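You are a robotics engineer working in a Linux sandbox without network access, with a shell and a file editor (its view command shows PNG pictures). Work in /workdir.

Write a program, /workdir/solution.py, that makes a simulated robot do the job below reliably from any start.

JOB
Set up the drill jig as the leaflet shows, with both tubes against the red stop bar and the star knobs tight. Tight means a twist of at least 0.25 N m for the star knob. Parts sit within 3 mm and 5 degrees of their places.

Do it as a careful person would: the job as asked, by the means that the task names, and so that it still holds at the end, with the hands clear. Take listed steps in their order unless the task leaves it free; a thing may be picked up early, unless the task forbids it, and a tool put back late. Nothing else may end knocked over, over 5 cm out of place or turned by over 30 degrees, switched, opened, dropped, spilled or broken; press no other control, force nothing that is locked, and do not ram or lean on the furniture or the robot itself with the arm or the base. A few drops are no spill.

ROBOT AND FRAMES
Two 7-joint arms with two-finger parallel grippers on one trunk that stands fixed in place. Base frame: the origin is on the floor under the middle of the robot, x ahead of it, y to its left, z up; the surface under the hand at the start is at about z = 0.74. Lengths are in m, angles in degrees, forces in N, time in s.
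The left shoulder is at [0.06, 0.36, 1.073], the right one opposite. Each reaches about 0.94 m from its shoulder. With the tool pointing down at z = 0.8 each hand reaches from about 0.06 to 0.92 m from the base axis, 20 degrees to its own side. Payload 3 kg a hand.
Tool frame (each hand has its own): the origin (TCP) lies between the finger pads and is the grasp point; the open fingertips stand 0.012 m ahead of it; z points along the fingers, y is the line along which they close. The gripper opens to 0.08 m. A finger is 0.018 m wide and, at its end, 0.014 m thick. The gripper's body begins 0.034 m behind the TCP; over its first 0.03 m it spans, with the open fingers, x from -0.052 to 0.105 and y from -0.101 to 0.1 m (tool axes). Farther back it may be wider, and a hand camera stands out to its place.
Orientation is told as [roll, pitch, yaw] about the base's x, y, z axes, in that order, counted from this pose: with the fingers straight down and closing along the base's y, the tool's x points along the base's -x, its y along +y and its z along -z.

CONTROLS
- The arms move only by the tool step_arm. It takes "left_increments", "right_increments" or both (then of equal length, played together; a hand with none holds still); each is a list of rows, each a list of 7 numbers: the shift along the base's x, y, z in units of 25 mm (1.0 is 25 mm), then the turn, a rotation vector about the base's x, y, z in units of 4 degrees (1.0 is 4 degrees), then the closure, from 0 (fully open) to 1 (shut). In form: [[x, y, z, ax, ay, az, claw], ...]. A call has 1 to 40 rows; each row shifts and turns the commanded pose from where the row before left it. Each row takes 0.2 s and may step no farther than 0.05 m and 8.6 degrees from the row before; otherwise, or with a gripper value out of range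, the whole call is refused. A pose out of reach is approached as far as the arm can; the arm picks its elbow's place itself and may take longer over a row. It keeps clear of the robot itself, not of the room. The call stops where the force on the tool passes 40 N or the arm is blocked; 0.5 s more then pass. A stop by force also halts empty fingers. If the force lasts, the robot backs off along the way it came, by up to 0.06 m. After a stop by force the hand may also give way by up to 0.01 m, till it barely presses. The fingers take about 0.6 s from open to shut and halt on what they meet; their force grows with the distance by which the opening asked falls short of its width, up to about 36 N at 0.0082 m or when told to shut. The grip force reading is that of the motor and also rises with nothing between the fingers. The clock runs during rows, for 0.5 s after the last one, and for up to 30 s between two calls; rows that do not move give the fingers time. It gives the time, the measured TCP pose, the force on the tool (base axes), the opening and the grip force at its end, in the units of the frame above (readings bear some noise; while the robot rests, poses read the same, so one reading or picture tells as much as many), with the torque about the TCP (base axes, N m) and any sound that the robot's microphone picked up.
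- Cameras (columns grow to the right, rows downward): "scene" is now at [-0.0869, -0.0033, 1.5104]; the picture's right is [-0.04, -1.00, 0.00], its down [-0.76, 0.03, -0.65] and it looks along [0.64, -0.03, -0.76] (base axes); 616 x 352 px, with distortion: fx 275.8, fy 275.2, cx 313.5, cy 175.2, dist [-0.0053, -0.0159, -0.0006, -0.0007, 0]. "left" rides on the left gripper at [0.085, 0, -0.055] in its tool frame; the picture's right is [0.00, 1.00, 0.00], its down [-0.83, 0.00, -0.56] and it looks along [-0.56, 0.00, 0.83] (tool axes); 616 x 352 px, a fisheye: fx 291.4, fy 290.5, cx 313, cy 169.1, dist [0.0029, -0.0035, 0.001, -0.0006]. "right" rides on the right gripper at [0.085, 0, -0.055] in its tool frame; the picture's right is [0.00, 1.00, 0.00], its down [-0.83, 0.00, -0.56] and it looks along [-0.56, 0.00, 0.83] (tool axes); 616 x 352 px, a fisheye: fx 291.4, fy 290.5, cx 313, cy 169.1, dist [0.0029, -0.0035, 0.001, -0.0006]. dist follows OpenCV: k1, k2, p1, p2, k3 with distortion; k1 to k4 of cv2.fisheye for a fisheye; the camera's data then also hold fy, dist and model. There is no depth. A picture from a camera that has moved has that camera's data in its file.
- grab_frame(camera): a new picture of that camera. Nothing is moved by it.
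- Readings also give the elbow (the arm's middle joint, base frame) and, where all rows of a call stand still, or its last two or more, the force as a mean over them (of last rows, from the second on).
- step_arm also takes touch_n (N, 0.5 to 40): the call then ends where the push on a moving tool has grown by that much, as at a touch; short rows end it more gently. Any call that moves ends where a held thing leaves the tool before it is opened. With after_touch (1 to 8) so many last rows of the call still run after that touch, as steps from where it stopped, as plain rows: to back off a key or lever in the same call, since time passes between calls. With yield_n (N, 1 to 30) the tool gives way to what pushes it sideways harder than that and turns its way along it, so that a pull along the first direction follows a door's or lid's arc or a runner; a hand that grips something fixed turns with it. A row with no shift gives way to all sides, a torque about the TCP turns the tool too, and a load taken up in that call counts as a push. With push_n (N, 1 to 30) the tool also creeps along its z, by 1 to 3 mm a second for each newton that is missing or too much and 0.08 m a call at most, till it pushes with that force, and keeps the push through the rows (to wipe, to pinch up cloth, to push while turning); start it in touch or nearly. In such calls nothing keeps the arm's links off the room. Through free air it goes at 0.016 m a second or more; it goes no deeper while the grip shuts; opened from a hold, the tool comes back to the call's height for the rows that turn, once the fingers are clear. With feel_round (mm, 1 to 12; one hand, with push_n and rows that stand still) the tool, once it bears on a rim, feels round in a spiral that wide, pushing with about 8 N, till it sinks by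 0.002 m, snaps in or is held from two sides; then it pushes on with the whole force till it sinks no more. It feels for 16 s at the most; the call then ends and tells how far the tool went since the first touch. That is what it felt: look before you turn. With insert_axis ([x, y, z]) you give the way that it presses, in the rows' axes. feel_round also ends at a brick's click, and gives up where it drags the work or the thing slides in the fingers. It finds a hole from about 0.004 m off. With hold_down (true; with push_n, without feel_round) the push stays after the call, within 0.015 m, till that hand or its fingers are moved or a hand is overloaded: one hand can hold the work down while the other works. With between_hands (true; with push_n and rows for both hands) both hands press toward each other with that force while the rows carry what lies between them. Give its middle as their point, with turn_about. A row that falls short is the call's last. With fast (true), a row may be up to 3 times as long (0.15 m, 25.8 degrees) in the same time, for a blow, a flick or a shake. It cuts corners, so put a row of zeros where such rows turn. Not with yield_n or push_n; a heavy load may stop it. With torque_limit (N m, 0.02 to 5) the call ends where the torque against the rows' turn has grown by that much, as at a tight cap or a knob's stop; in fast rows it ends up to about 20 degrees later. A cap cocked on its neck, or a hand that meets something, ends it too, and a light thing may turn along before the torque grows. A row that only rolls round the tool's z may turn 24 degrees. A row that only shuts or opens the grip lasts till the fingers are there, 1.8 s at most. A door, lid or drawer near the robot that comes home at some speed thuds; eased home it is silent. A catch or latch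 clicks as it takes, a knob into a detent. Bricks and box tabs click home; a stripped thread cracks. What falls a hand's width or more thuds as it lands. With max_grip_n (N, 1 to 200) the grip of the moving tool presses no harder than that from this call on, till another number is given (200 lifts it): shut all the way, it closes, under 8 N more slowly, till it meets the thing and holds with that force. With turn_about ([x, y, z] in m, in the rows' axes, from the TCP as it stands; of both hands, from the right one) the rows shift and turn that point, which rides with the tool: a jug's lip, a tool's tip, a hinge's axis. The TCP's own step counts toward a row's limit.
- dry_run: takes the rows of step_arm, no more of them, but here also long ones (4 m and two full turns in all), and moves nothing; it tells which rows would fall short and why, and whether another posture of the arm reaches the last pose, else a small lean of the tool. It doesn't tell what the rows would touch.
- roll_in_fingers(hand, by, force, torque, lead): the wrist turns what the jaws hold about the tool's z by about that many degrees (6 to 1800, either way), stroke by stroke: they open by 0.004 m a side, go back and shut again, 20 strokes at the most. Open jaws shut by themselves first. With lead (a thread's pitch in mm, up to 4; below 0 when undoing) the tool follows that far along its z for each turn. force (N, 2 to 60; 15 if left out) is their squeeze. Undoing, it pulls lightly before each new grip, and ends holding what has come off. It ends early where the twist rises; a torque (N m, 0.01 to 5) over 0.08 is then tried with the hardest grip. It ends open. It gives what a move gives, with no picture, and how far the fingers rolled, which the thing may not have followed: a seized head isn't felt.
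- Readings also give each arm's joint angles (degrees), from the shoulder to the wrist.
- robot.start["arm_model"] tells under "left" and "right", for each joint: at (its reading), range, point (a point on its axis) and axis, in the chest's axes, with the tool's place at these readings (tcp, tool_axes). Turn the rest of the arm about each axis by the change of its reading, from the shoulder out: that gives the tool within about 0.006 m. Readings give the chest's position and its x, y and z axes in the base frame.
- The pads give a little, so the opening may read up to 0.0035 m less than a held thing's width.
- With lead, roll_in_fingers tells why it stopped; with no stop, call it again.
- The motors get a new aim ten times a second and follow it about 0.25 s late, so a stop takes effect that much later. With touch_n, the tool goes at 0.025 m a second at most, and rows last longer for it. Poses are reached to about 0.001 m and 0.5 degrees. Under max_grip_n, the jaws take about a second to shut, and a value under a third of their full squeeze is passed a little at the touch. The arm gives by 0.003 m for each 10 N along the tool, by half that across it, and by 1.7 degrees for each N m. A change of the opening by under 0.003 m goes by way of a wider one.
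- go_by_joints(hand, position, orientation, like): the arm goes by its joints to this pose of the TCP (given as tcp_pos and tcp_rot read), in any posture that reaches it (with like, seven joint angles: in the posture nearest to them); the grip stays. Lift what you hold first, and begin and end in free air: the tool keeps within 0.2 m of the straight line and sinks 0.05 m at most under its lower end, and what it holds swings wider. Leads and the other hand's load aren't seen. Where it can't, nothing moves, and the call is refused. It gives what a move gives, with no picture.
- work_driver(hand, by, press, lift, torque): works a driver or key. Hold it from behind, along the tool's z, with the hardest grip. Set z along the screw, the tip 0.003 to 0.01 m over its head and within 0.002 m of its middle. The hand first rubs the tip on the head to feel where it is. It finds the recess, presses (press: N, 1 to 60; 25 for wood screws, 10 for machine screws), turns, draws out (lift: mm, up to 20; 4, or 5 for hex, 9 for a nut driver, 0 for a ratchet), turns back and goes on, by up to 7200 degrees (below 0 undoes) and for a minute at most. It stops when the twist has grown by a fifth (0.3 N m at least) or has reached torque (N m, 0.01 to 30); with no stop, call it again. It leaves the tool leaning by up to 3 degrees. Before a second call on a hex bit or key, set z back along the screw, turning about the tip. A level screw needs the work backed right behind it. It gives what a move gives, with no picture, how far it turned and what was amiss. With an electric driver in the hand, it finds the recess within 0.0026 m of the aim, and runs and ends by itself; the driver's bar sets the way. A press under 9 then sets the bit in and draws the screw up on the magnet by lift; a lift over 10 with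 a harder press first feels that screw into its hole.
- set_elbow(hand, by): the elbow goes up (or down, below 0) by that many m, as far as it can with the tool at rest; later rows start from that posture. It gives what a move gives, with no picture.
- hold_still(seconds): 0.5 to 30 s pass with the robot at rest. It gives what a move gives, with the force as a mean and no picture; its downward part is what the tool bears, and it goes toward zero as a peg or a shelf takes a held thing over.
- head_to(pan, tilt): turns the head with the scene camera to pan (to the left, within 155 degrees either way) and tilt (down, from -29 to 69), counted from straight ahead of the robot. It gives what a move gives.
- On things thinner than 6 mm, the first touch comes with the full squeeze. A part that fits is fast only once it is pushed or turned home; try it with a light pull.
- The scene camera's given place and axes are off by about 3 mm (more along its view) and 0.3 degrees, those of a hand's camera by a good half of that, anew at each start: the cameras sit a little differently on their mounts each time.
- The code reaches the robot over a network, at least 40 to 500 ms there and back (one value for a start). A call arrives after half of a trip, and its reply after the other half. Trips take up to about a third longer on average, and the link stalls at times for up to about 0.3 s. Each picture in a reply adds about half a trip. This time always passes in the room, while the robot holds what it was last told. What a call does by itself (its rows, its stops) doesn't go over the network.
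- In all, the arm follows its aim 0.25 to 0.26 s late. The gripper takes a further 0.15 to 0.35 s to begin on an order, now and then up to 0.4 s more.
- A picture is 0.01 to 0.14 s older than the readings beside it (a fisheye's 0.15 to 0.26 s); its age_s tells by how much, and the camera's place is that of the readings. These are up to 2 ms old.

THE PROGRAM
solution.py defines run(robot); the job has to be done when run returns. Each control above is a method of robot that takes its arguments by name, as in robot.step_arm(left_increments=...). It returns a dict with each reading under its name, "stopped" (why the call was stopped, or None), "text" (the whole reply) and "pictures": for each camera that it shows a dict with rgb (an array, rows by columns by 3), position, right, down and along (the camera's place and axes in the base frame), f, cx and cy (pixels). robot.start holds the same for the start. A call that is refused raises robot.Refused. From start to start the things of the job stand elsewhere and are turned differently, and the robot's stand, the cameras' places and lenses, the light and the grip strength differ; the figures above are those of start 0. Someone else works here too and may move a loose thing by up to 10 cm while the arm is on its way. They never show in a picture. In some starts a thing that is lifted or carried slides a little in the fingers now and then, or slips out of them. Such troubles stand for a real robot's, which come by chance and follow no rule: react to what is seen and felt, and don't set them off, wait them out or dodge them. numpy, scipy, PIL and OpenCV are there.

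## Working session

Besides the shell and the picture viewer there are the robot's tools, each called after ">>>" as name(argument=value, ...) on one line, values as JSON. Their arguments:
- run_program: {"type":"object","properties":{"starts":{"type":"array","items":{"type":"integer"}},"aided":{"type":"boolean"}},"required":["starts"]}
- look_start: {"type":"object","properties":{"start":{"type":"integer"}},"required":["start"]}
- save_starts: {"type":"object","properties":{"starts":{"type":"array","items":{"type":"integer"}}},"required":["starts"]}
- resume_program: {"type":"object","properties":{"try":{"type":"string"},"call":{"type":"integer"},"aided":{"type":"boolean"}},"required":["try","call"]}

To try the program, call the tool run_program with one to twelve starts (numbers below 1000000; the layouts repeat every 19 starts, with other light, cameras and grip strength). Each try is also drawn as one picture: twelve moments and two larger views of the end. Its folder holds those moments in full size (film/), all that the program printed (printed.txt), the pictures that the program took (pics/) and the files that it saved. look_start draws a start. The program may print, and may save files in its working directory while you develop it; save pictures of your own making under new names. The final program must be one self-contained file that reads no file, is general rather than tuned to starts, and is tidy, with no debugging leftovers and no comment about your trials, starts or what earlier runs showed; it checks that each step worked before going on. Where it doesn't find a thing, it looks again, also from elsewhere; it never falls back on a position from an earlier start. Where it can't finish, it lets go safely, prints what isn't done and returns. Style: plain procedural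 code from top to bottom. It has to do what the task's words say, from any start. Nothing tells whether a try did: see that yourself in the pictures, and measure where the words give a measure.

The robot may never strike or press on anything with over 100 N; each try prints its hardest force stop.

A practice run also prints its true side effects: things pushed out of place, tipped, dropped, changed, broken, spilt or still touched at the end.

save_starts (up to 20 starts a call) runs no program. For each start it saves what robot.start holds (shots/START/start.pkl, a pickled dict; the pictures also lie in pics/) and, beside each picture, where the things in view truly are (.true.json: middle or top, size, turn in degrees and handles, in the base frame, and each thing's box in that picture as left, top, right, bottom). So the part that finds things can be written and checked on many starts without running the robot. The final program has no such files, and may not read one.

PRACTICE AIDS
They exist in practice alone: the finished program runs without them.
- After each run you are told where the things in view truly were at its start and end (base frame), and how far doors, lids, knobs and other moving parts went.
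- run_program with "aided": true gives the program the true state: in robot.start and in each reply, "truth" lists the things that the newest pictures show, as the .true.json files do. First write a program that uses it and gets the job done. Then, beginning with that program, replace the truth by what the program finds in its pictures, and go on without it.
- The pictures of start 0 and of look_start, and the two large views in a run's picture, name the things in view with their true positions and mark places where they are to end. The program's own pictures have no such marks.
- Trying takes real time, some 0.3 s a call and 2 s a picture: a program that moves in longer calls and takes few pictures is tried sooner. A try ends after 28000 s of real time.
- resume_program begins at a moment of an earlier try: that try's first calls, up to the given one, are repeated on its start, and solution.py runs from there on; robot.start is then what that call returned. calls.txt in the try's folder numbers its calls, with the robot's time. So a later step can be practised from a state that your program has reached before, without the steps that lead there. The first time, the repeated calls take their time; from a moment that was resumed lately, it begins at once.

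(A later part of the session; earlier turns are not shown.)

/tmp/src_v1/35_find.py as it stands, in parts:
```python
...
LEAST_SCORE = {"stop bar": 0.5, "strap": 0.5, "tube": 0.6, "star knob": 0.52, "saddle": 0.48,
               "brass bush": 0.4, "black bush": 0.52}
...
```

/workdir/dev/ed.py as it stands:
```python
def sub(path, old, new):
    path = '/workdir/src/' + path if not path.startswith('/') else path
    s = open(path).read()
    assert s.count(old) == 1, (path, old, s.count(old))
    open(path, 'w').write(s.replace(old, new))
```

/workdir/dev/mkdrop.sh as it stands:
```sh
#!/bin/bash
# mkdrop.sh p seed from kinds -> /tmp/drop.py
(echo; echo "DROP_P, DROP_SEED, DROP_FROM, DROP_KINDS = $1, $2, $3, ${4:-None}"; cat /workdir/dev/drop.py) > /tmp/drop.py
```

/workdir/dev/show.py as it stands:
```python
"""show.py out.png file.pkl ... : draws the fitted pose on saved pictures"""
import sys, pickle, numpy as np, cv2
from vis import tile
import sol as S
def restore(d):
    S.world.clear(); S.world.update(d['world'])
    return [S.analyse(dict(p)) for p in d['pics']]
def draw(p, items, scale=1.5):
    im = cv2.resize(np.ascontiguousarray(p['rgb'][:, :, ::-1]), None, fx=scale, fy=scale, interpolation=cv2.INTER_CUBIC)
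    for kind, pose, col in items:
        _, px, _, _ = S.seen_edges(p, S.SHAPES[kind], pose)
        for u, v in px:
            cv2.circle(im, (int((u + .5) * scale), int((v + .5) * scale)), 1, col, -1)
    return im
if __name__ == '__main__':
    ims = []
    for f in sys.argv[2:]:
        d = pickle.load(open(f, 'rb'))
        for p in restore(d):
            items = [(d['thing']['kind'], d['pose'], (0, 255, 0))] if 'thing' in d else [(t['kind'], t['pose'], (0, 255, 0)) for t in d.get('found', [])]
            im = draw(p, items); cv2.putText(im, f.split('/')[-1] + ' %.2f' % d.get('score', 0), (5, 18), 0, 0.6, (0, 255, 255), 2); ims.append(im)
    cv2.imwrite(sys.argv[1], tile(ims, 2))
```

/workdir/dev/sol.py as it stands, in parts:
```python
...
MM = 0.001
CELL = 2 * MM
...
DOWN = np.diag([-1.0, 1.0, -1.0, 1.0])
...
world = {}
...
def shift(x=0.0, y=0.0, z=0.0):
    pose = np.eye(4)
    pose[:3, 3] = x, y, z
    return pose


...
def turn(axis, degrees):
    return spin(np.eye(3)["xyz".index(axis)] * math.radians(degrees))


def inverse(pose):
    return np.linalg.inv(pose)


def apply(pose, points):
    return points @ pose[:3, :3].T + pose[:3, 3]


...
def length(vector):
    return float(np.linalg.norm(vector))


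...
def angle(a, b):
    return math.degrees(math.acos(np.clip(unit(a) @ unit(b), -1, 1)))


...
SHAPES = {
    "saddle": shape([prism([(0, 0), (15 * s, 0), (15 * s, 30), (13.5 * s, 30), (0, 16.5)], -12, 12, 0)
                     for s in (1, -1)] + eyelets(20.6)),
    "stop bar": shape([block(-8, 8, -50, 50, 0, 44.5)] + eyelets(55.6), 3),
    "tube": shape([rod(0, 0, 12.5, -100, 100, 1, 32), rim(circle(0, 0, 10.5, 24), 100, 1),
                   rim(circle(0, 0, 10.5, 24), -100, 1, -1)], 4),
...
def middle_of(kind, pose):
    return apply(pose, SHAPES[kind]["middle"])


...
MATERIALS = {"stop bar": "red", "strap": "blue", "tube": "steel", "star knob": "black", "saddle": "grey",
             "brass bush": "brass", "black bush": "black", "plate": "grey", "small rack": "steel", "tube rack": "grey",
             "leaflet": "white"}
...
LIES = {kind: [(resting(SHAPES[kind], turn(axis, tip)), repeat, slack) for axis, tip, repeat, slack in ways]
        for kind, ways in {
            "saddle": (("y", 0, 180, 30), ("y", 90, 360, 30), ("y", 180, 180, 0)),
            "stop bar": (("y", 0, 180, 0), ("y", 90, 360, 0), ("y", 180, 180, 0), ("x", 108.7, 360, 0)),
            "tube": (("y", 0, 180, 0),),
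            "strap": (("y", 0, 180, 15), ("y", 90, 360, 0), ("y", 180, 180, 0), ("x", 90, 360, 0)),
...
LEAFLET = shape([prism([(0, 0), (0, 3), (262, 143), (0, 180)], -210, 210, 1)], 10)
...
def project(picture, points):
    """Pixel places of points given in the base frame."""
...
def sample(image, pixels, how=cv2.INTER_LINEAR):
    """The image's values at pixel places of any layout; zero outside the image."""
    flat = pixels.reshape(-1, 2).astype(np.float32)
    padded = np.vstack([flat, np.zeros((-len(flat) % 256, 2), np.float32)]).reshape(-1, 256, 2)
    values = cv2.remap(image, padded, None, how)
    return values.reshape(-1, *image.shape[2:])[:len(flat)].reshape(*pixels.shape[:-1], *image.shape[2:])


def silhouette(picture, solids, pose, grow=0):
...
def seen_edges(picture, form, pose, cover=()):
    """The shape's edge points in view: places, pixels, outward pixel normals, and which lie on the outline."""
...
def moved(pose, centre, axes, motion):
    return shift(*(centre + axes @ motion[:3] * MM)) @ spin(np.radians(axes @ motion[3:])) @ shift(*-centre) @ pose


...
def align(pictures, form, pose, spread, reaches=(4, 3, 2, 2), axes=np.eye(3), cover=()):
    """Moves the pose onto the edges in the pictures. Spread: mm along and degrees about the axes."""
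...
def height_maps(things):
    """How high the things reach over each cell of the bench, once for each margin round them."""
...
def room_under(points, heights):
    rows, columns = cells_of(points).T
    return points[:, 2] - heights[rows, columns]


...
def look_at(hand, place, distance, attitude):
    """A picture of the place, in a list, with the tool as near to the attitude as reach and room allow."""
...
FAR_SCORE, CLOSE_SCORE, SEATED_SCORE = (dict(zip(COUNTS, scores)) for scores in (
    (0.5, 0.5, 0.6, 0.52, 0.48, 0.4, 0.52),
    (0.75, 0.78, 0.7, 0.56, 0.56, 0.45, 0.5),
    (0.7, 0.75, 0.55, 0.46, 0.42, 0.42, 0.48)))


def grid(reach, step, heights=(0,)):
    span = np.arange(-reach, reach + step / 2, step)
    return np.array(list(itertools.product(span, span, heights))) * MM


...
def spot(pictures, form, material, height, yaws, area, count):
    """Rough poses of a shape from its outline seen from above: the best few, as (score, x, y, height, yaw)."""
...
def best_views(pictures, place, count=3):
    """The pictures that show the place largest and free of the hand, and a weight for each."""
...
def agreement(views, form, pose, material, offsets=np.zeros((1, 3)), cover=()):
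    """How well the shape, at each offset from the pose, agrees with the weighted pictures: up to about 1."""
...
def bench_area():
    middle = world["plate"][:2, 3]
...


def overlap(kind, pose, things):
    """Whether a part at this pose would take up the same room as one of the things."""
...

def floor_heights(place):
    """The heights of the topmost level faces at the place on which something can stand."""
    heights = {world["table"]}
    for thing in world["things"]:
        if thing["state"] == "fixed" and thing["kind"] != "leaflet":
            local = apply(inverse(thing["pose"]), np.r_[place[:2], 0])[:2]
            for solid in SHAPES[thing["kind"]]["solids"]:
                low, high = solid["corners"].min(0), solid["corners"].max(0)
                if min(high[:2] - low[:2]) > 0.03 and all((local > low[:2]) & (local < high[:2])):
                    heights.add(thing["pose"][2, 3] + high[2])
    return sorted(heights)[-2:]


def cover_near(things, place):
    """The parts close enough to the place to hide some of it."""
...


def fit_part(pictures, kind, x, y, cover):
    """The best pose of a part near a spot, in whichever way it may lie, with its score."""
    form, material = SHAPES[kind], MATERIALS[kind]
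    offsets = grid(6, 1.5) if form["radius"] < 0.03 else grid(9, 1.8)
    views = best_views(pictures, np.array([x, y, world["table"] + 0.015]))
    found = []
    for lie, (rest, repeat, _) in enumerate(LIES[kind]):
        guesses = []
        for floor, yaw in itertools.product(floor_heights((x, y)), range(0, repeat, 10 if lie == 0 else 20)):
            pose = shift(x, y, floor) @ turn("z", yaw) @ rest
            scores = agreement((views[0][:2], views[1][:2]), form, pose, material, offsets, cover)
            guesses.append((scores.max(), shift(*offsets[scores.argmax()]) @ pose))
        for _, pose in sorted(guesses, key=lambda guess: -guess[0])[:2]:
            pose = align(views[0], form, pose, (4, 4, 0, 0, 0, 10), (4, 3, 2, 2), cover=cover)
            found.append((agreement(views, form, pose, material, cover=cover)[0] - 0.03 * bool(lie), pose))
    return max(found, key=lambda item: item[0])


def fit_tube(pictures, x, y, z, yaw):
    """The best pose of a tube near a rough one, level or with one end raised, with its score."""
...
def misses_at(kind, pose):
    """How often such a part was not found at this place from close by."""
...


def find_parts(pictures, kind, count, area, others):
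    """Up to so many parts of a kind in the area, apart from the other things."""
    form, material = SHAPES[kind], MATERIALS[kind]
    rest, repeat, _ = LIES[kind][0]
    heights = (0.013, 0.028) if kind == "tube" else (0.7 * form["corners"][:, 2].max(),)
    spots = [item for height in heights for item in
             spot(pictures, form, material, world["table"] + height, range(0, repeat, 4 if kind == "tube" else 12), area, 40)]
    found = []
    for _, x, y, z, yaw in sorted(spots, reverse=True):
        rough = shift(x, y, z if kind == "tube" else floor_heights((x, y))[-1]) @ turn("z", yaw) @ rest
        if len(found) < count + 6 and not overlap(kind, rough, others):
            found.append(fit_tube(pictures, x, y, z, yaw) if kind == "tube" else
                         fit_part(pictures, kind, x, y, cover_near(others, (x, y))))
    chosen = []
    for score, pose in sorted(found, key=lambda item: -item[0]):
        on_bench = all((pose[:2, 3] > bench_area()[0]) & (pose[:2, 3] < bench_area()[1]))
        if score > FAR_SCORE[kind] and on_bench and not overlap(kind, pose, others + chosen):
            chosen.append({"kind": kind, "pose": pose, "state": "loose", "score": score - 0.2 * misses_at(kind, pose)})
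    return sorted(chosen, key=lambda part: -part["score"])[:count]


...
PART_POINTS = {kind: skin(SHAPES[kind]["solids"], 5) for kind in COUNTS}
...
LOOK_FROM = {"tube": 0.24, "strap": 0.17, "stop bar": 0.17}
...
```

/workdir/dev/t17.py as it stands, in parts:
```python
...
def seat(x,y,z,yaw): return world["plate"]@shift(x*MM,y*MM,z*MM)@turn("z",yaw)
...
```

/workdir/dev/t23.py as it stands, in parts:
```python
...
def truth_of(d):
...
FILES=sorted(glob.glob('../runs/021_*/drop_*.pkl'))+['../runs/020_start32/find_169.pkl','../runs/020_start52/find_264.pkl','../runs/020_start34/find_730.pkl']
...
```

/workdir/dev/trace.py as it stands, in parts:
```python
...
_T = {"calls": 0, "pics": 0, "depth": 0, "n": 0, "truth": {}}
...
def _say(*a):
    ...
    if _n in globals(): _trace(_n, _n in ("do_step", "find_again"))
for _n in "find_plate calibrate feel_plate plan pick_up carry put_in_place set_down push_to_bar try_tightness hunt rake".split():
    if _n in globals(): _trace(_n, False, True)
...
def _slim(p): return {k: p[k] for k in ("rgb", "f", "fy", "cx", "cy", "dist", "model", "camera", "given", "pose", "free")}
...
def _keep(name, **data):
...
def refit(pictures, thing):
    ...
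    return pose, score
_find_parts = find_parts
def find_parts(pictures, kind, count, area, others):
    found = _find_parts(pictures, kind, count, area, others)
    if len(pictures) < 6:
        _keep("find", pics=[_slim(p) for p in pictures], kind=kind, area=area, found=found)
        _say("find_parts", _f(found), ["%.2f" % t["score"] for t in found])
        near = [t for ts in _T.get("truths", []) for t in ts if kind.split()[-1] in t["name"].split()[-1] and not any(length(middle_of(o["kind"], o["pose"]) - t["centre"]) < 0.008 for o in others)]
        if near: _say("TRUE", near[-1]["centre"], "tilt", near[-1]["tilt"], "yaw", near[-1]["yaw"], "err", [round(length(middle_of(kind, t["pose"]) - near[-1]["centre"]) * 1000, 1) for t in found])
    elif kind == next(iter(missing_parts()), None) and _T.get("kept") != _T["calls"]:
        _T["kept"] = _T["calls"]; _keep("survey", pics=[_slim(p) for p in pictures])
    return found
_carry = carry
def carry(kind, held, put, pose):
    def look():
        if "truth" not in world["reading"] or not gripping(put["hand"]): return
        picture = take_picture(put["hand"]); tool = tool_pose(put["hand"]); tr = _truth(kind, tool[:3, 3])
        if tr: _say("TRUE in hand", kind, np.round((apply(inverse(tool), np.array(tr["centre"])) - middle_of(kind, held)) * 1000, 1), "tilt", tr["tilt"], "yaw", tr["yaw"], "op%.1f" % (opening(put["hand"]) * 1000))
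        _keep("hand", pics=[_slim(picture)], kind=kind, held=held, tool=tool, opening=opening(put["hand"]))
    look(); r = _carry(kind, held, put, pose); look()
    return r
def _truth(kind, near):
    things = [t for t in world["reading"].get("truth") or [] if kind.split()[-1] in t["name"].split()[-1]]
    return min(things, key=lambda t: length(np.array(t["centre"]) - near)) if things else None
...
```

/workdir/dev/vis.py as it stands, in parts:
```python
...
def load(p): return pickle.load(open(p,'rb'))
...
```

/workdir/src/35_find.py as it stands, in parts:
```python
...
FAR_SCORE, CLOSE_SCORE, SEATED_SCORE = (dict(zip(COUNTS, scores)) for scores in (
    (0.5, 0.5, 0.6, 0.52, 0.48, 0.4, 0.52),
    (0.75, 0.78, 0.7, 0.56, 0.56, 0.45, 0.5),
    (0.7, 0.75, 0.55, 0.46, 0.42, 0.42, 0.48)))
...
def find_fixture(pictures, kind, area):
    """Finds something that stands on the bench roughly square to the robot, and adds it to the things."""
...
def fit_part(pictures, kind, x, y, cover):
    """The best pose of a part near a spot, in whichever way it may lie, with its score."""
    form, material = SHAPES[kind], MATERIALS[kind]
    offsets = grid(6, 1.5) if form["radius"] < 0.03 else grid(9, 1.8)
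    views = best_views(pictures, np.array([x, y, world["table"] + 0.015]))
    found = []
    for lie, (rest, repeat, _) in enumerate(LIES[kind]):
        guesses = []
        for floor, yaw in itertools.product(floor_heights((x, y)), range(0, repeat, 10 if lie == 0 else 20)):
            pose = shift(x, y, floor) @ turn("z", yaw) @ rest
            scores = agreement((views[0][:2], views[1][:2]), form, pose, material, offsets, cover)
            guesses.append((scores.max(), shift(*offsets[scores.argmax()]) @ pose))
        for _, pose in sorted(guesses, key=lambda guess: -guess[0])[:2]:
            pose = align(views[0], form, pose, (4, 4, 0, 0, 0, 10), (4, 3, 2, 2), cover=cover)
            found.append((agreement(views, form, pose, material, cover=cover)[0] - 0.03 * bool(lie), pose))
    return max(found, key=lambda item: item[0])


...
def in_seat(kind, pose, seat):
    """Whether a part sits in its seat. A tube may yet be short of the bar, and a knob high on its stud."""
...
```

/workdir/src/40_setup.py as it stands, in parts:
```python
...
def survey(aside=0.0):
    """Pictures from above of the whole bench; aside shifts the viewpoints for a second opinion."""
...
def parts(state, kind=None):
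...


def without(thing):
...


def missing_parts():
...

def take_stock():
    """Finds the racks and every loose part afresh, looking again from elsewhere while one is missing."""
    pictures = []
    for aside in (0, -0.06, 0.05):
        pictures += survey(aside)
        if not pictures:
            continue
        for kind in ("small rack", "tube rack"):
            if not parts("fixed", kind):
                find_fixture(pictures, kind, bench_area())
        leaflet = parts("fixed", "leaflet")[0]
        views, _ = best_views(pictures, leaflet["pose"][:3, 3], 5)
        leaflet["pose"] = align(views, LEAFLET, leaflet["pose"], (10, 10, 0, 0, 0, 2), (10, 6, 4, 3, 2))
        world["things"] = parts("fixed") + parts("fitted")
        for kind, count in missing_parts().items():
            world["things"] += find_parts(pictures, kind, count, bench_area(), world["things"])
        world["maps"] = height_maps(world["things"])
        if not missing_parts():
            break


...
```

```bash
cd /workdir/dev && python3 - <<'EOF'
from ed import sub
sub('35_find.py', '''def fit_part(pictures, kind, x, y, cover):
    """The best pose of a part near a spot, in whichever way it may lie, with its score."""
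    form, material = SHAPES[kind], MATERIALS[kind]
    offsets = grid(6, 1.5) if form["radius"] < 0.03 else grid(9, 1.8)
    views = best_views(pictures, np.array([x, y, world["table"] + 0.015]))
    found = []
''', '''def fit_part(pictures, kind, material, x, y, offsets, cover):
    """The best poses of a part near a spot, for each way in which it may lie, with their scores."""
    form, found = SHAPES[kind], []
    views = best_views(pictures, np.array([x, y, world["table"] + 0.015]))
''')
sub('35_find.py', '''- 0.03 * bool(lie), pose))
    return max(found, key=lambda item: item[0])
''', '''- 0.03 * bool(lie), pose))
    return sorted(found, key=lambda item: -item[0])
''')
sub('35_find.py', '''def find_parts(pictures, kind, count, area, others):
    """Up to so many parts of a kind in the area, apart from the other things."""
    form, material = SHAPES[kind], MATERIALS[kind]
    rest, repeat, _ = LIES[kind][0]
    heights = (0.013, 0.028) if kind == "tube" else (0.7 * form["corners"][:, 2].max(),)
    spots = [item for height in heights for item in
             spot(pictures, form, material, world["table"] + height, range(0, repeat, 4 if kind == "tube" else 12), area, 40)]
    found = []
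    for _, x, y, z, yaw in sorted(spots, reverse=True):
        rough = shift(x, y, z if kind == "tube" else floor_heights((x, y))[-1]) @ turn("z", yaw) @ rest
        if len(found) < count + 6 and not overlap(kind, rough, others):
            found.append(fit_tube(pictures, x, y, z, yaw) if kind == "tube" else
                         fit_part(pictures, kind, x, y, cover_near(others, (x, y))))
    chosen = []
    for score, pose in sorted(found, key=lambda item: -item[0]):
        on_bench = all((pose[:2, 3] > bench_area()[0]) & (pose[:2, 3] < bench_area()[1]))
        if score > FAR_SCORE[kind] and on_bench and not overlap(kind, pose, others + chosen):
            chosen.append({"kind": kind, "pose": pose, "state": "loose", "score": score - 0.2 * misses_at(kind, pose)})
    return sorted(chosen, key=lambda part: -part["score"])[:count]
''', '''def coloured_spots(pictures, kind, area):
    """Where the colour and outline of a part show, apart from the known things: best first, as (x, y, z, yaw)."""
    rest, repeat, _ = LIES[kind][0]
    heights = (0.013, 0.028) if kind == "tube" else (0.7 * SHAPES[kind]["corners"][:, 2].max(),)
    yaws = range(0, repeat, 4 if kind == "tube" else 12)
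    spots = [item for height in heights for item in
             spot(pictures, SHAPES[kind], MATERIALS[kind], world["table"] + height, yaws, area, 40)]
    for _, x, y, z, yaw in sorted(spots, reverse=True):
        rough = shift(x, y, z if kind == "tube" else floor_heights((x, y))[-1]) @ turn("z", yaw) @ rest
        if not overlap(kind, rough, world["things"]):
            yield x, y, z, yaw


def distinct(kind, found, least):
    """Parts from scored poses, best first: those that score enough, lie on the bench and have room there."""
    chosen = []
    for score, pose in sorted(found, key=lambda item: -item[0]):
        on_bench = all((pose[:2, 3] > bench_area()[0]) & (pose[:2, 3] < bench_area()[1]))
        if score > least and on_bench and not overlap(kind, pose, world["things"] + chosen):
            chosen.append({"kind": kind, "pose": pose, "state": "loose", "score": score - 0.2 * misses_at(kind, pose)})
    return sorted(chosen, key=lambda part: -part["score"])


def find_parts(pictures, kind, count, area):
    """Up to so many more parts of a kind that lie plainly in the area."""
    offsets = grid(6, 1.5) if SHAPES[kind]["radius"] < 0.03 else grid(9, 1.8)
    found = [fit_tube(pictures, x, y, z, yaw) if kind == "tube" else
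             fit_part(pictures, kind, MATERIALS[kind], x, y, offsets, cover_near(world["things"], (x, y)))[0]
             for x, y, z, yaw in itertools.islice(coloured_spots(pictures, kind, area), count + 6)]
    return distinct(kind, found, FAR_SCORE[kind])[:count]
''')
open('/workdir/src/37_hunt.py','w').write('''# ---------------------------------------------------------------------------- finding a part that has fallen

def without_known(picture):
    """The picture without the edges that the known things account for."""
    known = np.zeros(picture["free"].shape, np.uint8)
    for thing in world["things"]:
        solids = SHAPES[thing["kind"]]["solids"]
        if thing["state"] == "fixed":
            solids = [solid for solid in solids if thing["kind"] == "leaflet" or not is_floor(solid)]
            _, pixels, normals, _ = seen_edges(picture, SHAPES[thing["kind"]], thing["pose"])
            along = 4 * normals[:, ::-1] * (1, -1)
            cv2.polylines(known, np.stack([pixels - along, pixels + along], 1).round().astype(np.int32), False, 1, 4)
        known |= silhouette(picture, solids, thing["pose"], 2)
    return dict(picture, edges=picture["edges"] * (known == 0)[..., None])


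def odd_spots(pictures, area, blur):
    """The places at which edges of all directions gather in every picture, best first."""
    xs, ys = (np.arange(low, high, 2 * CELL) for low, high in zip(*area))
    cells = np.stack(np.meshgrid(xs, ys, world["table"] + np.array([0.01, 0.026, 0.05]), indexing="ij"), -1)
    total, weights = 0, 0.5
    for picture in pictures:
        strength = np.linalg.norm(picture["edges"], axis=2)
        one_way = np.linalg.norm(cv2.GaussianBlur(picture["edges"] * strength[..., None] ** 2, (0, 0), blur), axis=2)
        mixed = np.sqrt((cv2.GaussianBlur(strength ** 3, (0, 0), blur) - one_way).clip(0))
        pixels = project(picture, cells)
        weight = sample(picture["free"], pixels)
        total, weights = total + weight * sample(mixed, pixels), weights + weight
    score = (total / weights).max(2).astype(np.float32)
    peaks = np.argwhere((score >= cv2.dilate(score, np.ones((7, 7)))) & (score > 0.4 * score.max()))
    return [(xs[i], ys[j]) for i, j in sorted(peaks, key=lambda peak: -score[tuple(peak)])]


def tumble(views, form, material, pose, cover):
    """Tips and shifts a pose step by step toward the one that agrees best; returns its score and the pose."""
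    offsets = grid(4, 2, (-6, -3, 0, 3, 6))
    for step in (16, 16, 12, 8, 8):
        middle = apply(pose, form["middle"])
        trials = [pose] + [moved(pose, middle, pose[:3, :3], np.r_[0, 0, 0, sign * step * axis])
                           for axis in np.eye(3) for sign in (1, -1)]
        scores = np.array([agreement(views, form, trial, material, offsets, cover) for trial in trials])
        i, j = np.unravel_index(scores.argmax(), scores.shape)
        pose = shift(*offsets[j]) @ trials[i]
    pose = align(views[0], form, pose, (4, 4, 4, 8, 8, 8), cover=cover)
    return agreement(views, form, pose, material, cover=cover)[0], pose


def fit_fallen(pictures, kind, spots):
    """Parts of a kind near the spots, best first, whether they lie flat or lean on something."""
    material = "not wood" if kind in ("saddle", "star knob") else MATERIALS[kind]
    heights = height_maps(world["things"])[1]
    found, leaning = [], []
    for x, y, *_ in spots:
        cover = cover_near(world["things"], (x, y))
        flat = fit_part(pictures, kind, material, x, y, grid(14, 2), cover)
        views = best_views(pictures, middle_of(kind, flat[0][1]))
        for score, pose in (tumble(views, SHAPES[kind], material, pose, cover) for _, pose in flat[:6]):
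            if room_under(apply(pose, PART_POINTS[kind]), heights).min() < 3 * MM:
                leaning.append((score - 0.1, pose))
        found += flat
    return [dict(part, leaning=any(part["pose"] is pose for _, pose in leaning))
            for part in distinct(kind, found + leaning, FALLEN_SCORE)]


def hunt(pictures, kind, area):
    """The likeliest places in the area for a part that isn't among the known things."""
    if kind == "tube":
        return find_parts(pictures, kind, 3, area)
    pictures = [without_known(picture) for picture in pictures]
    spots = list(itertools.islice(coloured_spots(pictures, kind, area), 4))
    if kind not in ("stop bar", "strap"):
        spots += odd_spots(pictures, area, 550 * SHAPES[kind]["radius"])[:8]
    return fit_fallen(pictures, kind, spots)[:3]


''')
sub('35_find.py', '''    (0.7, 0.75, 0.55, 0.46, 0.42, 0.42, 0.48)))
''', '''    (0.7, 0.75, 0.55, 0.46, 0.42, 0.42, 0.48)))
FALLEN_SCORE = 0.3
''')
sub('35_find.py', '''def floor_heights(place):
''', '''def is_floor(solid):
    return np.ptp(solid["corners"][:, :2], axis=0).min() > 0.03


def floor_heights(place):
''')
sub('35_find.py', '''if min(high[:2] - low[:2]) > 0.03 and all(''', '''if is_floor(solid) and all(''')
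EOF
./build.sh dev/trace.py; cat > t25.py <<'EOF'
import sys, pickle, time, numpy as np
from sol import *
from show import restore
from t23 import FILES, truth_of
for i, f in enumerate(FILES):
    if i % 2 != int(sys.argv[1]): continue
    d = pickle.load(open(f, 'rb')); pics = restore(d); tr, place = truth_of(d); kind = d['kind']
    t0 = time.time()
    found = hunt(pics, kind, (place[:2] - 0.2, place[:2] + 0.2))
    print(i, kind, 'tilt', tr['tilt'], '|', '  '.join('%.2f/%.1f/%d%s' % (t['score'], length(middle_of(kind, t['pose']) - tr['centre']) * 1000, angle(t['pose'][:3, 2], (0, 0, 1)), 'L' * t.get('leaning', 0)) for t in found), '%.0fs' % (time.time() - t0), flush=True)
EOF
export OMP_NUM_THREADS=1; (python3 t25.py 0 > /tmp/a0.txt & python3 t25.py 1 > /tmp/a1.txt; wait); cat /tmp/a0.txt /tmp/a1.txt | sort -n
```

```text
0 saddle tilt 0 | 0.80/0.7/0  0.42/213.5/62L  0.42/217.9/62L 6s
1 saddle tilt 90 | 0.44/1.4/89 8s
2 saddle tilt 90 | 0.72/0.9/90  0.36/145.1/89  0.34/271.0/90 7s
3 saddle tilt 90 | 0.71/113.8/90  0.45/4.6/93L  0.33/260.0/89 8s
4 stop bar tilt 0 | 0.95/0.9/0 4s
5 tube tilt 16 | 0.66/2.3/0 2s
6 tube tilt 2 | 0.86/1.8/0 1s
7 strap tilt 90 | 0.83/0.7/90 5s
8 strap tilt 90 | 0.86/1.9/89 6s
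9 black bush tilt 90 | 0.75/1.6/89 7s
10 black bush tilt 0 | 0.92/1.5/0  0.34/201.9/143L 5s
11 brass bush tilt 0 | 0.76/1.7/0 4s
12 brass bush tilt 90 | 0.61/144.3/0  0.47/8.5/0 6s
13 star knob tilt 180 | 0.69/20.3/21L  0.33/97.0/0  0.32/249.5/160L 12s
14 star knob tilt 165 | 0.67/171.2/67  0.42/198.8/153L  0.42/145.5/0 9s
15 black bush tilt 90 |  9s
16 black bush tilt 180 | 0.40/1.0/179 10s
17 brass bush tilt 90 | 0.62/0.4/89 5s
18 star knob tilt 68 | 0.65/1.8/67 7s
19 star knob tilt 0 | 0.78/1.5/0  0.67/78.3/67 7s
20 stop bar tilt 90 | 0.89/2.0/90  0.36/49.0/108  0.33/59.0/101L 5s
21 tube tilt 9 | 0.96/2.4/8  0.71/157.6/1  0.61/134.3/0 1s
22 tube tilt 34 | 0.88/1.5/3  0.82/201.0/9 1s
23 strap tilt 14 | 0.81/2.1/14L 6s
24 strap tilt 92 | 0.60/119.7/39L  0.35/102.7/107L 6s
25 black bush tilt 90 | 0.39/1.4/89  0.33/89.0/0 7s
26 black bush tilt 90 | 0.58/1.6/89  0.42/152.5/89  0.34/208.7/89 6s
27 brass bush tilt 90 | 0.43/4.7/179 4s
28 black bush tilt 180 | 0.85/3.4/0 5s
29 brass bush tilt 0 | 0.90/1.5/0 4s
30 brass bush tilt 90 | 0.49/0.7/90  0.37/255.7/151L 6s
31 star knob tilt 68 | 0.53/2.8/67 11s
32 star knob tilt 180 | 0.61/1.6/179  0.33/233.5/68 10s
33 saddle tilt 0 | 0.54/0.6/0  0.42/197.8/65L 9s
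34 saddle tilt 0 | 0.79/1.1/0  0.46/164.5/0  0.44/153.7/72L 8s
35 saddle tilt 0 | 0.68/166.4/0  0.59/1.3/0  0.57/130.9/90 10s
36 stop bar tilt 68 | 0.76/2.3/66L  0.32/37.7/108 5s
37 tube tilt 34 | 1.00/1.8/0  0.90/186.6/1 1s
38 tube tilt 1 | 0.79/1.6/0 1s
39 strap tilt 166 | 0.68/3.9/17L 5s
40 saddle tilt 90 | 0.49/1.2/89  0.33/234.0/170L 5s
41 stop bar tilt 87 | 0.81/2.2/97L 4s
42 star knob tilt 67 | 0.79/2.4/68 7s
```

```bash
cd /workdir/dev && python3 - <<'EOF'
from ed import sub
sub('35_find.py', '''def fit_part(pictures, kind, material, x, y, offsets, cover):
    """The best poses of a part near a spot, for each way in which it may lie, with their scores."""
    form, found = SHAPES[kind], []
''', '''def fit_part(pictures, kind, material, x, y, floors, offsets):
    """The best poses of a part near a spot, for each way in which it may lie, with their scores."""
    form, cover, found = SHAPES[kind], cover_near(world["things"], (x, y)), []
''')
sub('35_find.py', 'itertools.product(floor_heights((x, y)), range(0, repeat', 'itertools.product(floors, range(0, repeat')
sub('35_find.py', 'x, y, offsets, cover_near(world["things"], (x, y)))[0]', 'x, y, floor_heights((x, y)), offsets)[0]')
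sub('37_hunt.py', '''    for x, y, *_ in spots:
        cover = cover_near(world["things"], (x, y))
        flat = fit_part(pictures, kind, material, x, y, grid(14, 2), cover)
        views = best_views(pictures, middle_of(kind, flat[0][1]))
        for score, pose in (tumble(views, SHAPES[kind], material, pose, cover) for _, pose in flat[:6]):
            if room_under(apply(pose, PART_POINTS[kind]), heights).min() < 3 * MM:
                leaning.append((score - 0.1, pose))
        found += flat
''', '''    for x, y, *_ in spots:
        floors = floor_heights((x, y))
        top = -room_under(grid(SHAPES[kind]["radius"] / MM, 3) + (x, y, 0), heights).min()
        flat, raised = (fit_part(pictures, kind, material, x, y, levels, grid(14, 2)) for levels in
                        (floors, np.arange(floors[-1] + 0.014, min(top, world["table"] + 0.08) + 0.004, 0.014)))
        views, cover = best_views(pictures, middle_of(kind, flat[0][1])), cover_near(world["things"], (x, y))
        for _, start in flat[:5] + raised[:2]:
            score, pose = tumble(views, SHAPES[kind], material, start, cover)
            if room_under(apply(pose, PART_POINTS[kind]), heights).min() < 3 * MM:
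                leaning.append((score - 0.1, pose))
        found += flat
''')
sub('37_hunt.py', '''    spots = list(itertools.islice(coloured_spots(pictures, kind, area), 4))
    if kind not in ("stop bar", "strap"):
        spots += odd_spots(pictures, area, 550 * SHAPES[kind]["radius"])[:8]
    return fit_fallen(pictures, kind, spots)[:3]
''', '''    spots = list(itertools.islice(coloured_spots(pictures, kind, area), 3))
    return fit_fallen(pictures, kind, spots + odd_spots(pictures, area, 500 * SHAPES[kind]["radius"])[:6])[:3]
''')
sub('37_hunt.py', 'np.array([0.01, 0.026, 0.05])', 'np.array([0.01, 0.026, 0.05, 0.08])')
s=open('/workdir/src/40_setup.py').read()
i=s.index('def take_stock():')
s=s[:i]+'''def look_round(place, distance):
    """Pictures of a place from three sides."""
    return [picture for yaw, pitch in ((80, 10), (-80, 10), (0, 20)) for picture in
            look_at("left" if place[1] > 0 else "right", place, distance, turn("z", yaw) @ turn("y", pitch) @ DOWN)]


def search(pictures, kind, area):
    """Hunts for a part, and looks at the likeliest places from close by; tells whether it was found."""
    guesses = hunt(pictures, kind, area)
    world["maps"] = height_maps(world["things"] + guesses)
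    found = []
    for guess in guesses:
        if not any(part["score"] > SURE_SCORE for part in found):
            place = middle_of(kind, guess["pose"])
            close = [] if kind == "tube" else look_round(place, LOOK_FROM.get(kind, 0.15) + 0.02)
            found += fit_fallen(close, kind, [place])[:1] if close else [guess]
    best = max(found, key=lambda part: part["score"], default={"score": 0})
    if best["score"] > LEAST_SCORE:
        world["things"].append(best)
    world["maps"] = height_maps(world["things"])
    return best["score"] > LEAST_SCORE


def take_stock():
    """Finds the racks and every loose part afresh, looking again from elsewhere while one is missing."""
    pictures = []
    for aside in (0, -0.06, 0.05):
        pictures += survey(aside)
        if not pictures:
            continue
        for kind in ("small rack", "tube rack"):
            if not parts("fixed", kind):
                find_fixture(pictures, kind, bench_area())
        leaflet = parts("fixed", "leaflet")[0]
        views, _ = best_views(pictures, leaflet["pose"][:3, 3], 5)
        leaflet["pose"] = align(views, LEAFLET, leaflet["pose"], (10, 10, 0, 0, 0, 2), (10, 6, 4, 3, 2))
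        world["things"] = parts("fixed") + parts("fitted")
        for kind, count in missing_parts().items():
            world["things"] += find_parts(pictures, kind, count, bench_area())
        world["maps"] = height_maps(world["things"])
        for kind in missing_parts():
            while kind in missing_parts() and search(pictures, kind, bench_area()):
                pass
        if not missing_parts():
            break


def find_again(thing, seat):
    """Looks for a part that isn't where it was thought to be: in its seat, round about, and then all over."""
    kind, place = thing["kind"], middle_of(thing["kind"], thing["pose"])
    place = np.r_[min(place[0], world["plate"][0, 3] + 0.17), place[1], world["table"] + 0.02]
    pictures = look_round(place, 0.26)
    world["things"] = without(thing)
    if pictures and length(place[:2] - seat[:2, 3]) < 0.1:
        pose, score = refit(pictures, {"kind": kind, "pose": seat})
        if score > 0.9 * SEATED_SCORE[kind] and in_seat(kind, pose, seat):
            world["things"].append({"kind": kind, "pose": pose, "state": "loose"})
            return
    if not (pictures and search(pictures, kind, (place[:2] - 0.2, place[:2] + 0.2))):
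        take_stock()


'''
open('/workdir/src/40_setup.py','w').write(s)
sub('35_find.py', 'FALLEN_SCORE = 0.3\n', '# The same for a part that has fallen: worth a closer look, worth a try, and beyond doubt.\nFAINT_SCORE, LEAST_SCORE, SURE_SCORE = 0.25, 0.38, 0.62\n')
sub('37_hunt.py', 'FALLEN_SCORE', 'FAINT_SCORE')
s=open('trace.py').read()
i=s.index('_find_parts = find_parts'); j=s.index('_carry = carry')
s=s[:i]+'''_find_parts = find_parts
def find_parts(pictures, kind, count, area):
    found = _find_parts(pictures, kind, count, area)
    if len(pictures) >= 6 and kind == next(iter(missing_parts()), None) and _T.get("kept") != _T["calls"]:
        _T["kept"] = _T["calls"]; _keep("survey", pics=[_slim(p) for p in pictures])
    return found
def _report(name, pictures, kind, found, **more):
    if len(pictures) < 6: _keep(name, pics=[_slim(p) for p in pictures], kind=kind, found=found, **more)
    near = [t for ts in _T.get("truths", []) for t in ts if kind.split()[-1] in t["name"].split()[-1] and not any(length(middle_of(o["kind"], o["pose"]) - t["centre"]) < 0.008 for o in world["things"])]
    tr = near[-1] if near else None
    _say("hunt" if name == "hunt" else "hunt close", kind, "TRUE %s tilt %s" % (np.round(apply(inverse(world["plate"]), np.array(tr["centre"])) * 1000).astype(int).tolist(), tr["tilt"]) if tr else "", "|",
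         "  ".join("%.2f/%s/%d%s" % (t["score"], "%.1f" % (length(middle_of(kind, t["pose"]) - tr["centre"]) * 1000) if tr else np.round(middle_of(kind, t["pose"]) * 1000).astype(int).tolist(), angle(t["pose"][:3, 2], (0, 0, 1)), "L" * t.get("leaning", 0)) for t in found[:3]))
_hunt, _fit_fallen = hunt, fit_fallen
def hunt(pictures, kind, area):
    _T["hunting"] = True; found = _hunt(pictures, kind, area); _T["hunting"] = False
    _report("hunt", pictures, kind, found, area=area)
    return found
def fit_fallen(pictures, kind, spots):
    found = _fit_fallen(pictures, kind, spots)
    if not _T.get("hunting"): _report("close", pictures, kind, found, place=spots[0])
    return found
'''+s[j:]
s=s.replace('try_tightness hunt rake','try_tightness rake')
open('trace.py','w').write(s)
EOF
./build.sh dev/trace.py;export OMP_NUM_THREADS=1; (python3 t25.py 0 > /tmp/a0.txt & python3 t25.py 1 > /tmp/a1.txt; wait); cat /tmp/a0.txt /tmp/a1.txt | sort -n
```

```text
0 saddle tilt 0 | 0.80/0.7/0  0.44/207.7/63L  0.41/226.1/63L 5s
1 saddle tilt 90 | 0.44/1.4/89  0.27/231.3/0 9s
2 saddle tilt 90 | 0.72/0.9/90  0.36/145.1/89  0.34/271.0/90 9s
3 saddle tilt 90 | 0.71/113.8/90  0.45/4.6/93L  0.33/260.0/89 13s
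4 stop bar tilt 0 | 0.95/0.9/0 13s
5 tube tilt 16 | 0.66/2.3/0 2s
6 tube tilt 2 | 0.86/1.8/0 1s
7 strap tilt 90 | 0.83/0.7/90 14s
8 strap tilt 90 | 0.86/1.9/89 21s
9 black bush tilt 90 | 0.75/1.6/89  0.32/245.7/143L  0.29/260.1/41L 4s
10 black bush tilt 0 | 0.92/1.5/0  0.26/88.5/0 5s
11 brass bush tilt 0 | 0.76/1.7/0 4s
12 brass bush tilt 90 | 0.61/144.3/0  0.49/7.1/168L 8s
13 star knob tilt 180 | 0.69/20.3/21L  0.33/97.0/0  0.32/249.5/160L 11s
14 star knob tilt 165 | 0.62/164.5/179  0.46/171.4/140L  0.44/200.9/68L 9s
15 black bush tilt 90 | 0.28/159.7/90  0.27/151.9/0  0.27/126.3/0 9s
16 black bush tilt 180 | 0.40/1.0/179  0.26/220.2/0  0.26/224.8/0 10s
17 brass bush tilt 90 | 0.62/0.4/89 4s
18 star knob tilt 68 | 0.65/1.8/67 7s
19 star knob tilt 0 | 0.78/1.5/0  0.67/78.3/67 11s
20 stop bar tilt 90 | 0.89/2.0/90  0.36/49.0/108 14s
21 tube tilt 9 | 0.96/2.4/8  0.71/157.6/1  0.61/134.3/0 1s
22 tube tilt 34 | 0.88/1.5/3  0.82/201.0/9 2s
23 strap tilt 14 | 0.81/2.1/14L 18s
24 strap tilt 92 | 0.60/119.7/39L  0.35/22.5/86L  0.26/38.0/89 18s
25 black bush tilt 90 | 0.33/89.0/0  0.29/82.6/13L  0.29/158.8/0 5s
26 black bush tilt 90 | 0.58/1.6/89  0.42/152.5/89  0.33/184.4/179 6s
27 brass bush tilt 90 | 0.43/4.7/179 4s
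28 black bush tilt 180 | 0.85/3.4/0  0.28/56.7/179  0.26/159.0/0 5s
29 brass bush tilt 0 | 0.90/1.5/0  0.28/237.0/22L 6s
30 brass bush tilt 90 | 0.49/0.7/90  0.40/256.6/144L  0.29/237.0/145L 5s
31 star knob tilt 68 | 0.53/2.8/67 12s
32 star knob tilt 180 | 0.61/1.6/179  0.32/231.8/67  0.31/212.6/179 11s
33 saddle tilt 0 | 0.54/0.6/0  0.42/197.8/65L  0.27/95.3/0 12s
34 saddle tilt 0 | 0.79/1.1/0  0.46/164.5/0  0.35/148.7/89 12s
35 saddle tilt 0 | 0.68/166.4/0  0.59/1.3/0  0.57/130.9/90 14s
36 stop bar tilt 68 | 0.76/2.1/67L  0.32/37.7/108 17s
37 tube tilt 34 | 1.00/1.8/0  0.90/186.6/1 2s
38 tube tilt 1 | 0.79/1.6/0 2s
39 strap tilt 166 | 0.68/3.9/19L 17s
40 saddle tilt 90 | 0.49/1.2/89  0.43/225.2/99L 11s
41 stop bar tilt 87 | 0.81/2.2/97L  0.43/28.7/111L  0.29/48.5/112L 16s
42 star knob tilt 67 | 0.79/2.4/68  0.30/16.1/0  0.26/162.2/68 5s
```

```bash
cd /workdir/dev && python3 - <<'EOF'
from ed import sub
sub('35_find.py', '''    chosen = []
    for score, pose in sorted(found, key=lambda item: -item[0]):
        on_bench''', '''    chosen = []
    for score, pose in sorted(((score - 0.1 * misses_at(kind, pose), pose) for score, pose in found), key=lambda item: -item[0]):
        on_bench''')
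sub('35_find.py', '''"score": score - 0.2 * misses_at(kind, pose)})
    return sorted(chosen, key=lambda part: -part["score"])
''', '''"score": score})
    return chosen
''')
sub('40_setup.py', '''        for kind in missing_parts():
            while kind in missing_parts() and search(pictures, kind, bench_area()):
                pass
''', '''        for kind, count in missing_parts().items():
            for _ in range(count):
                search(pictures, kind, bench_area())
''')
EOF
./mkdrop.sh 0.4 1 6; cd ..; dev/build.sh dev/trace.py /tmp/drop.py
```

```text
(no output)
```

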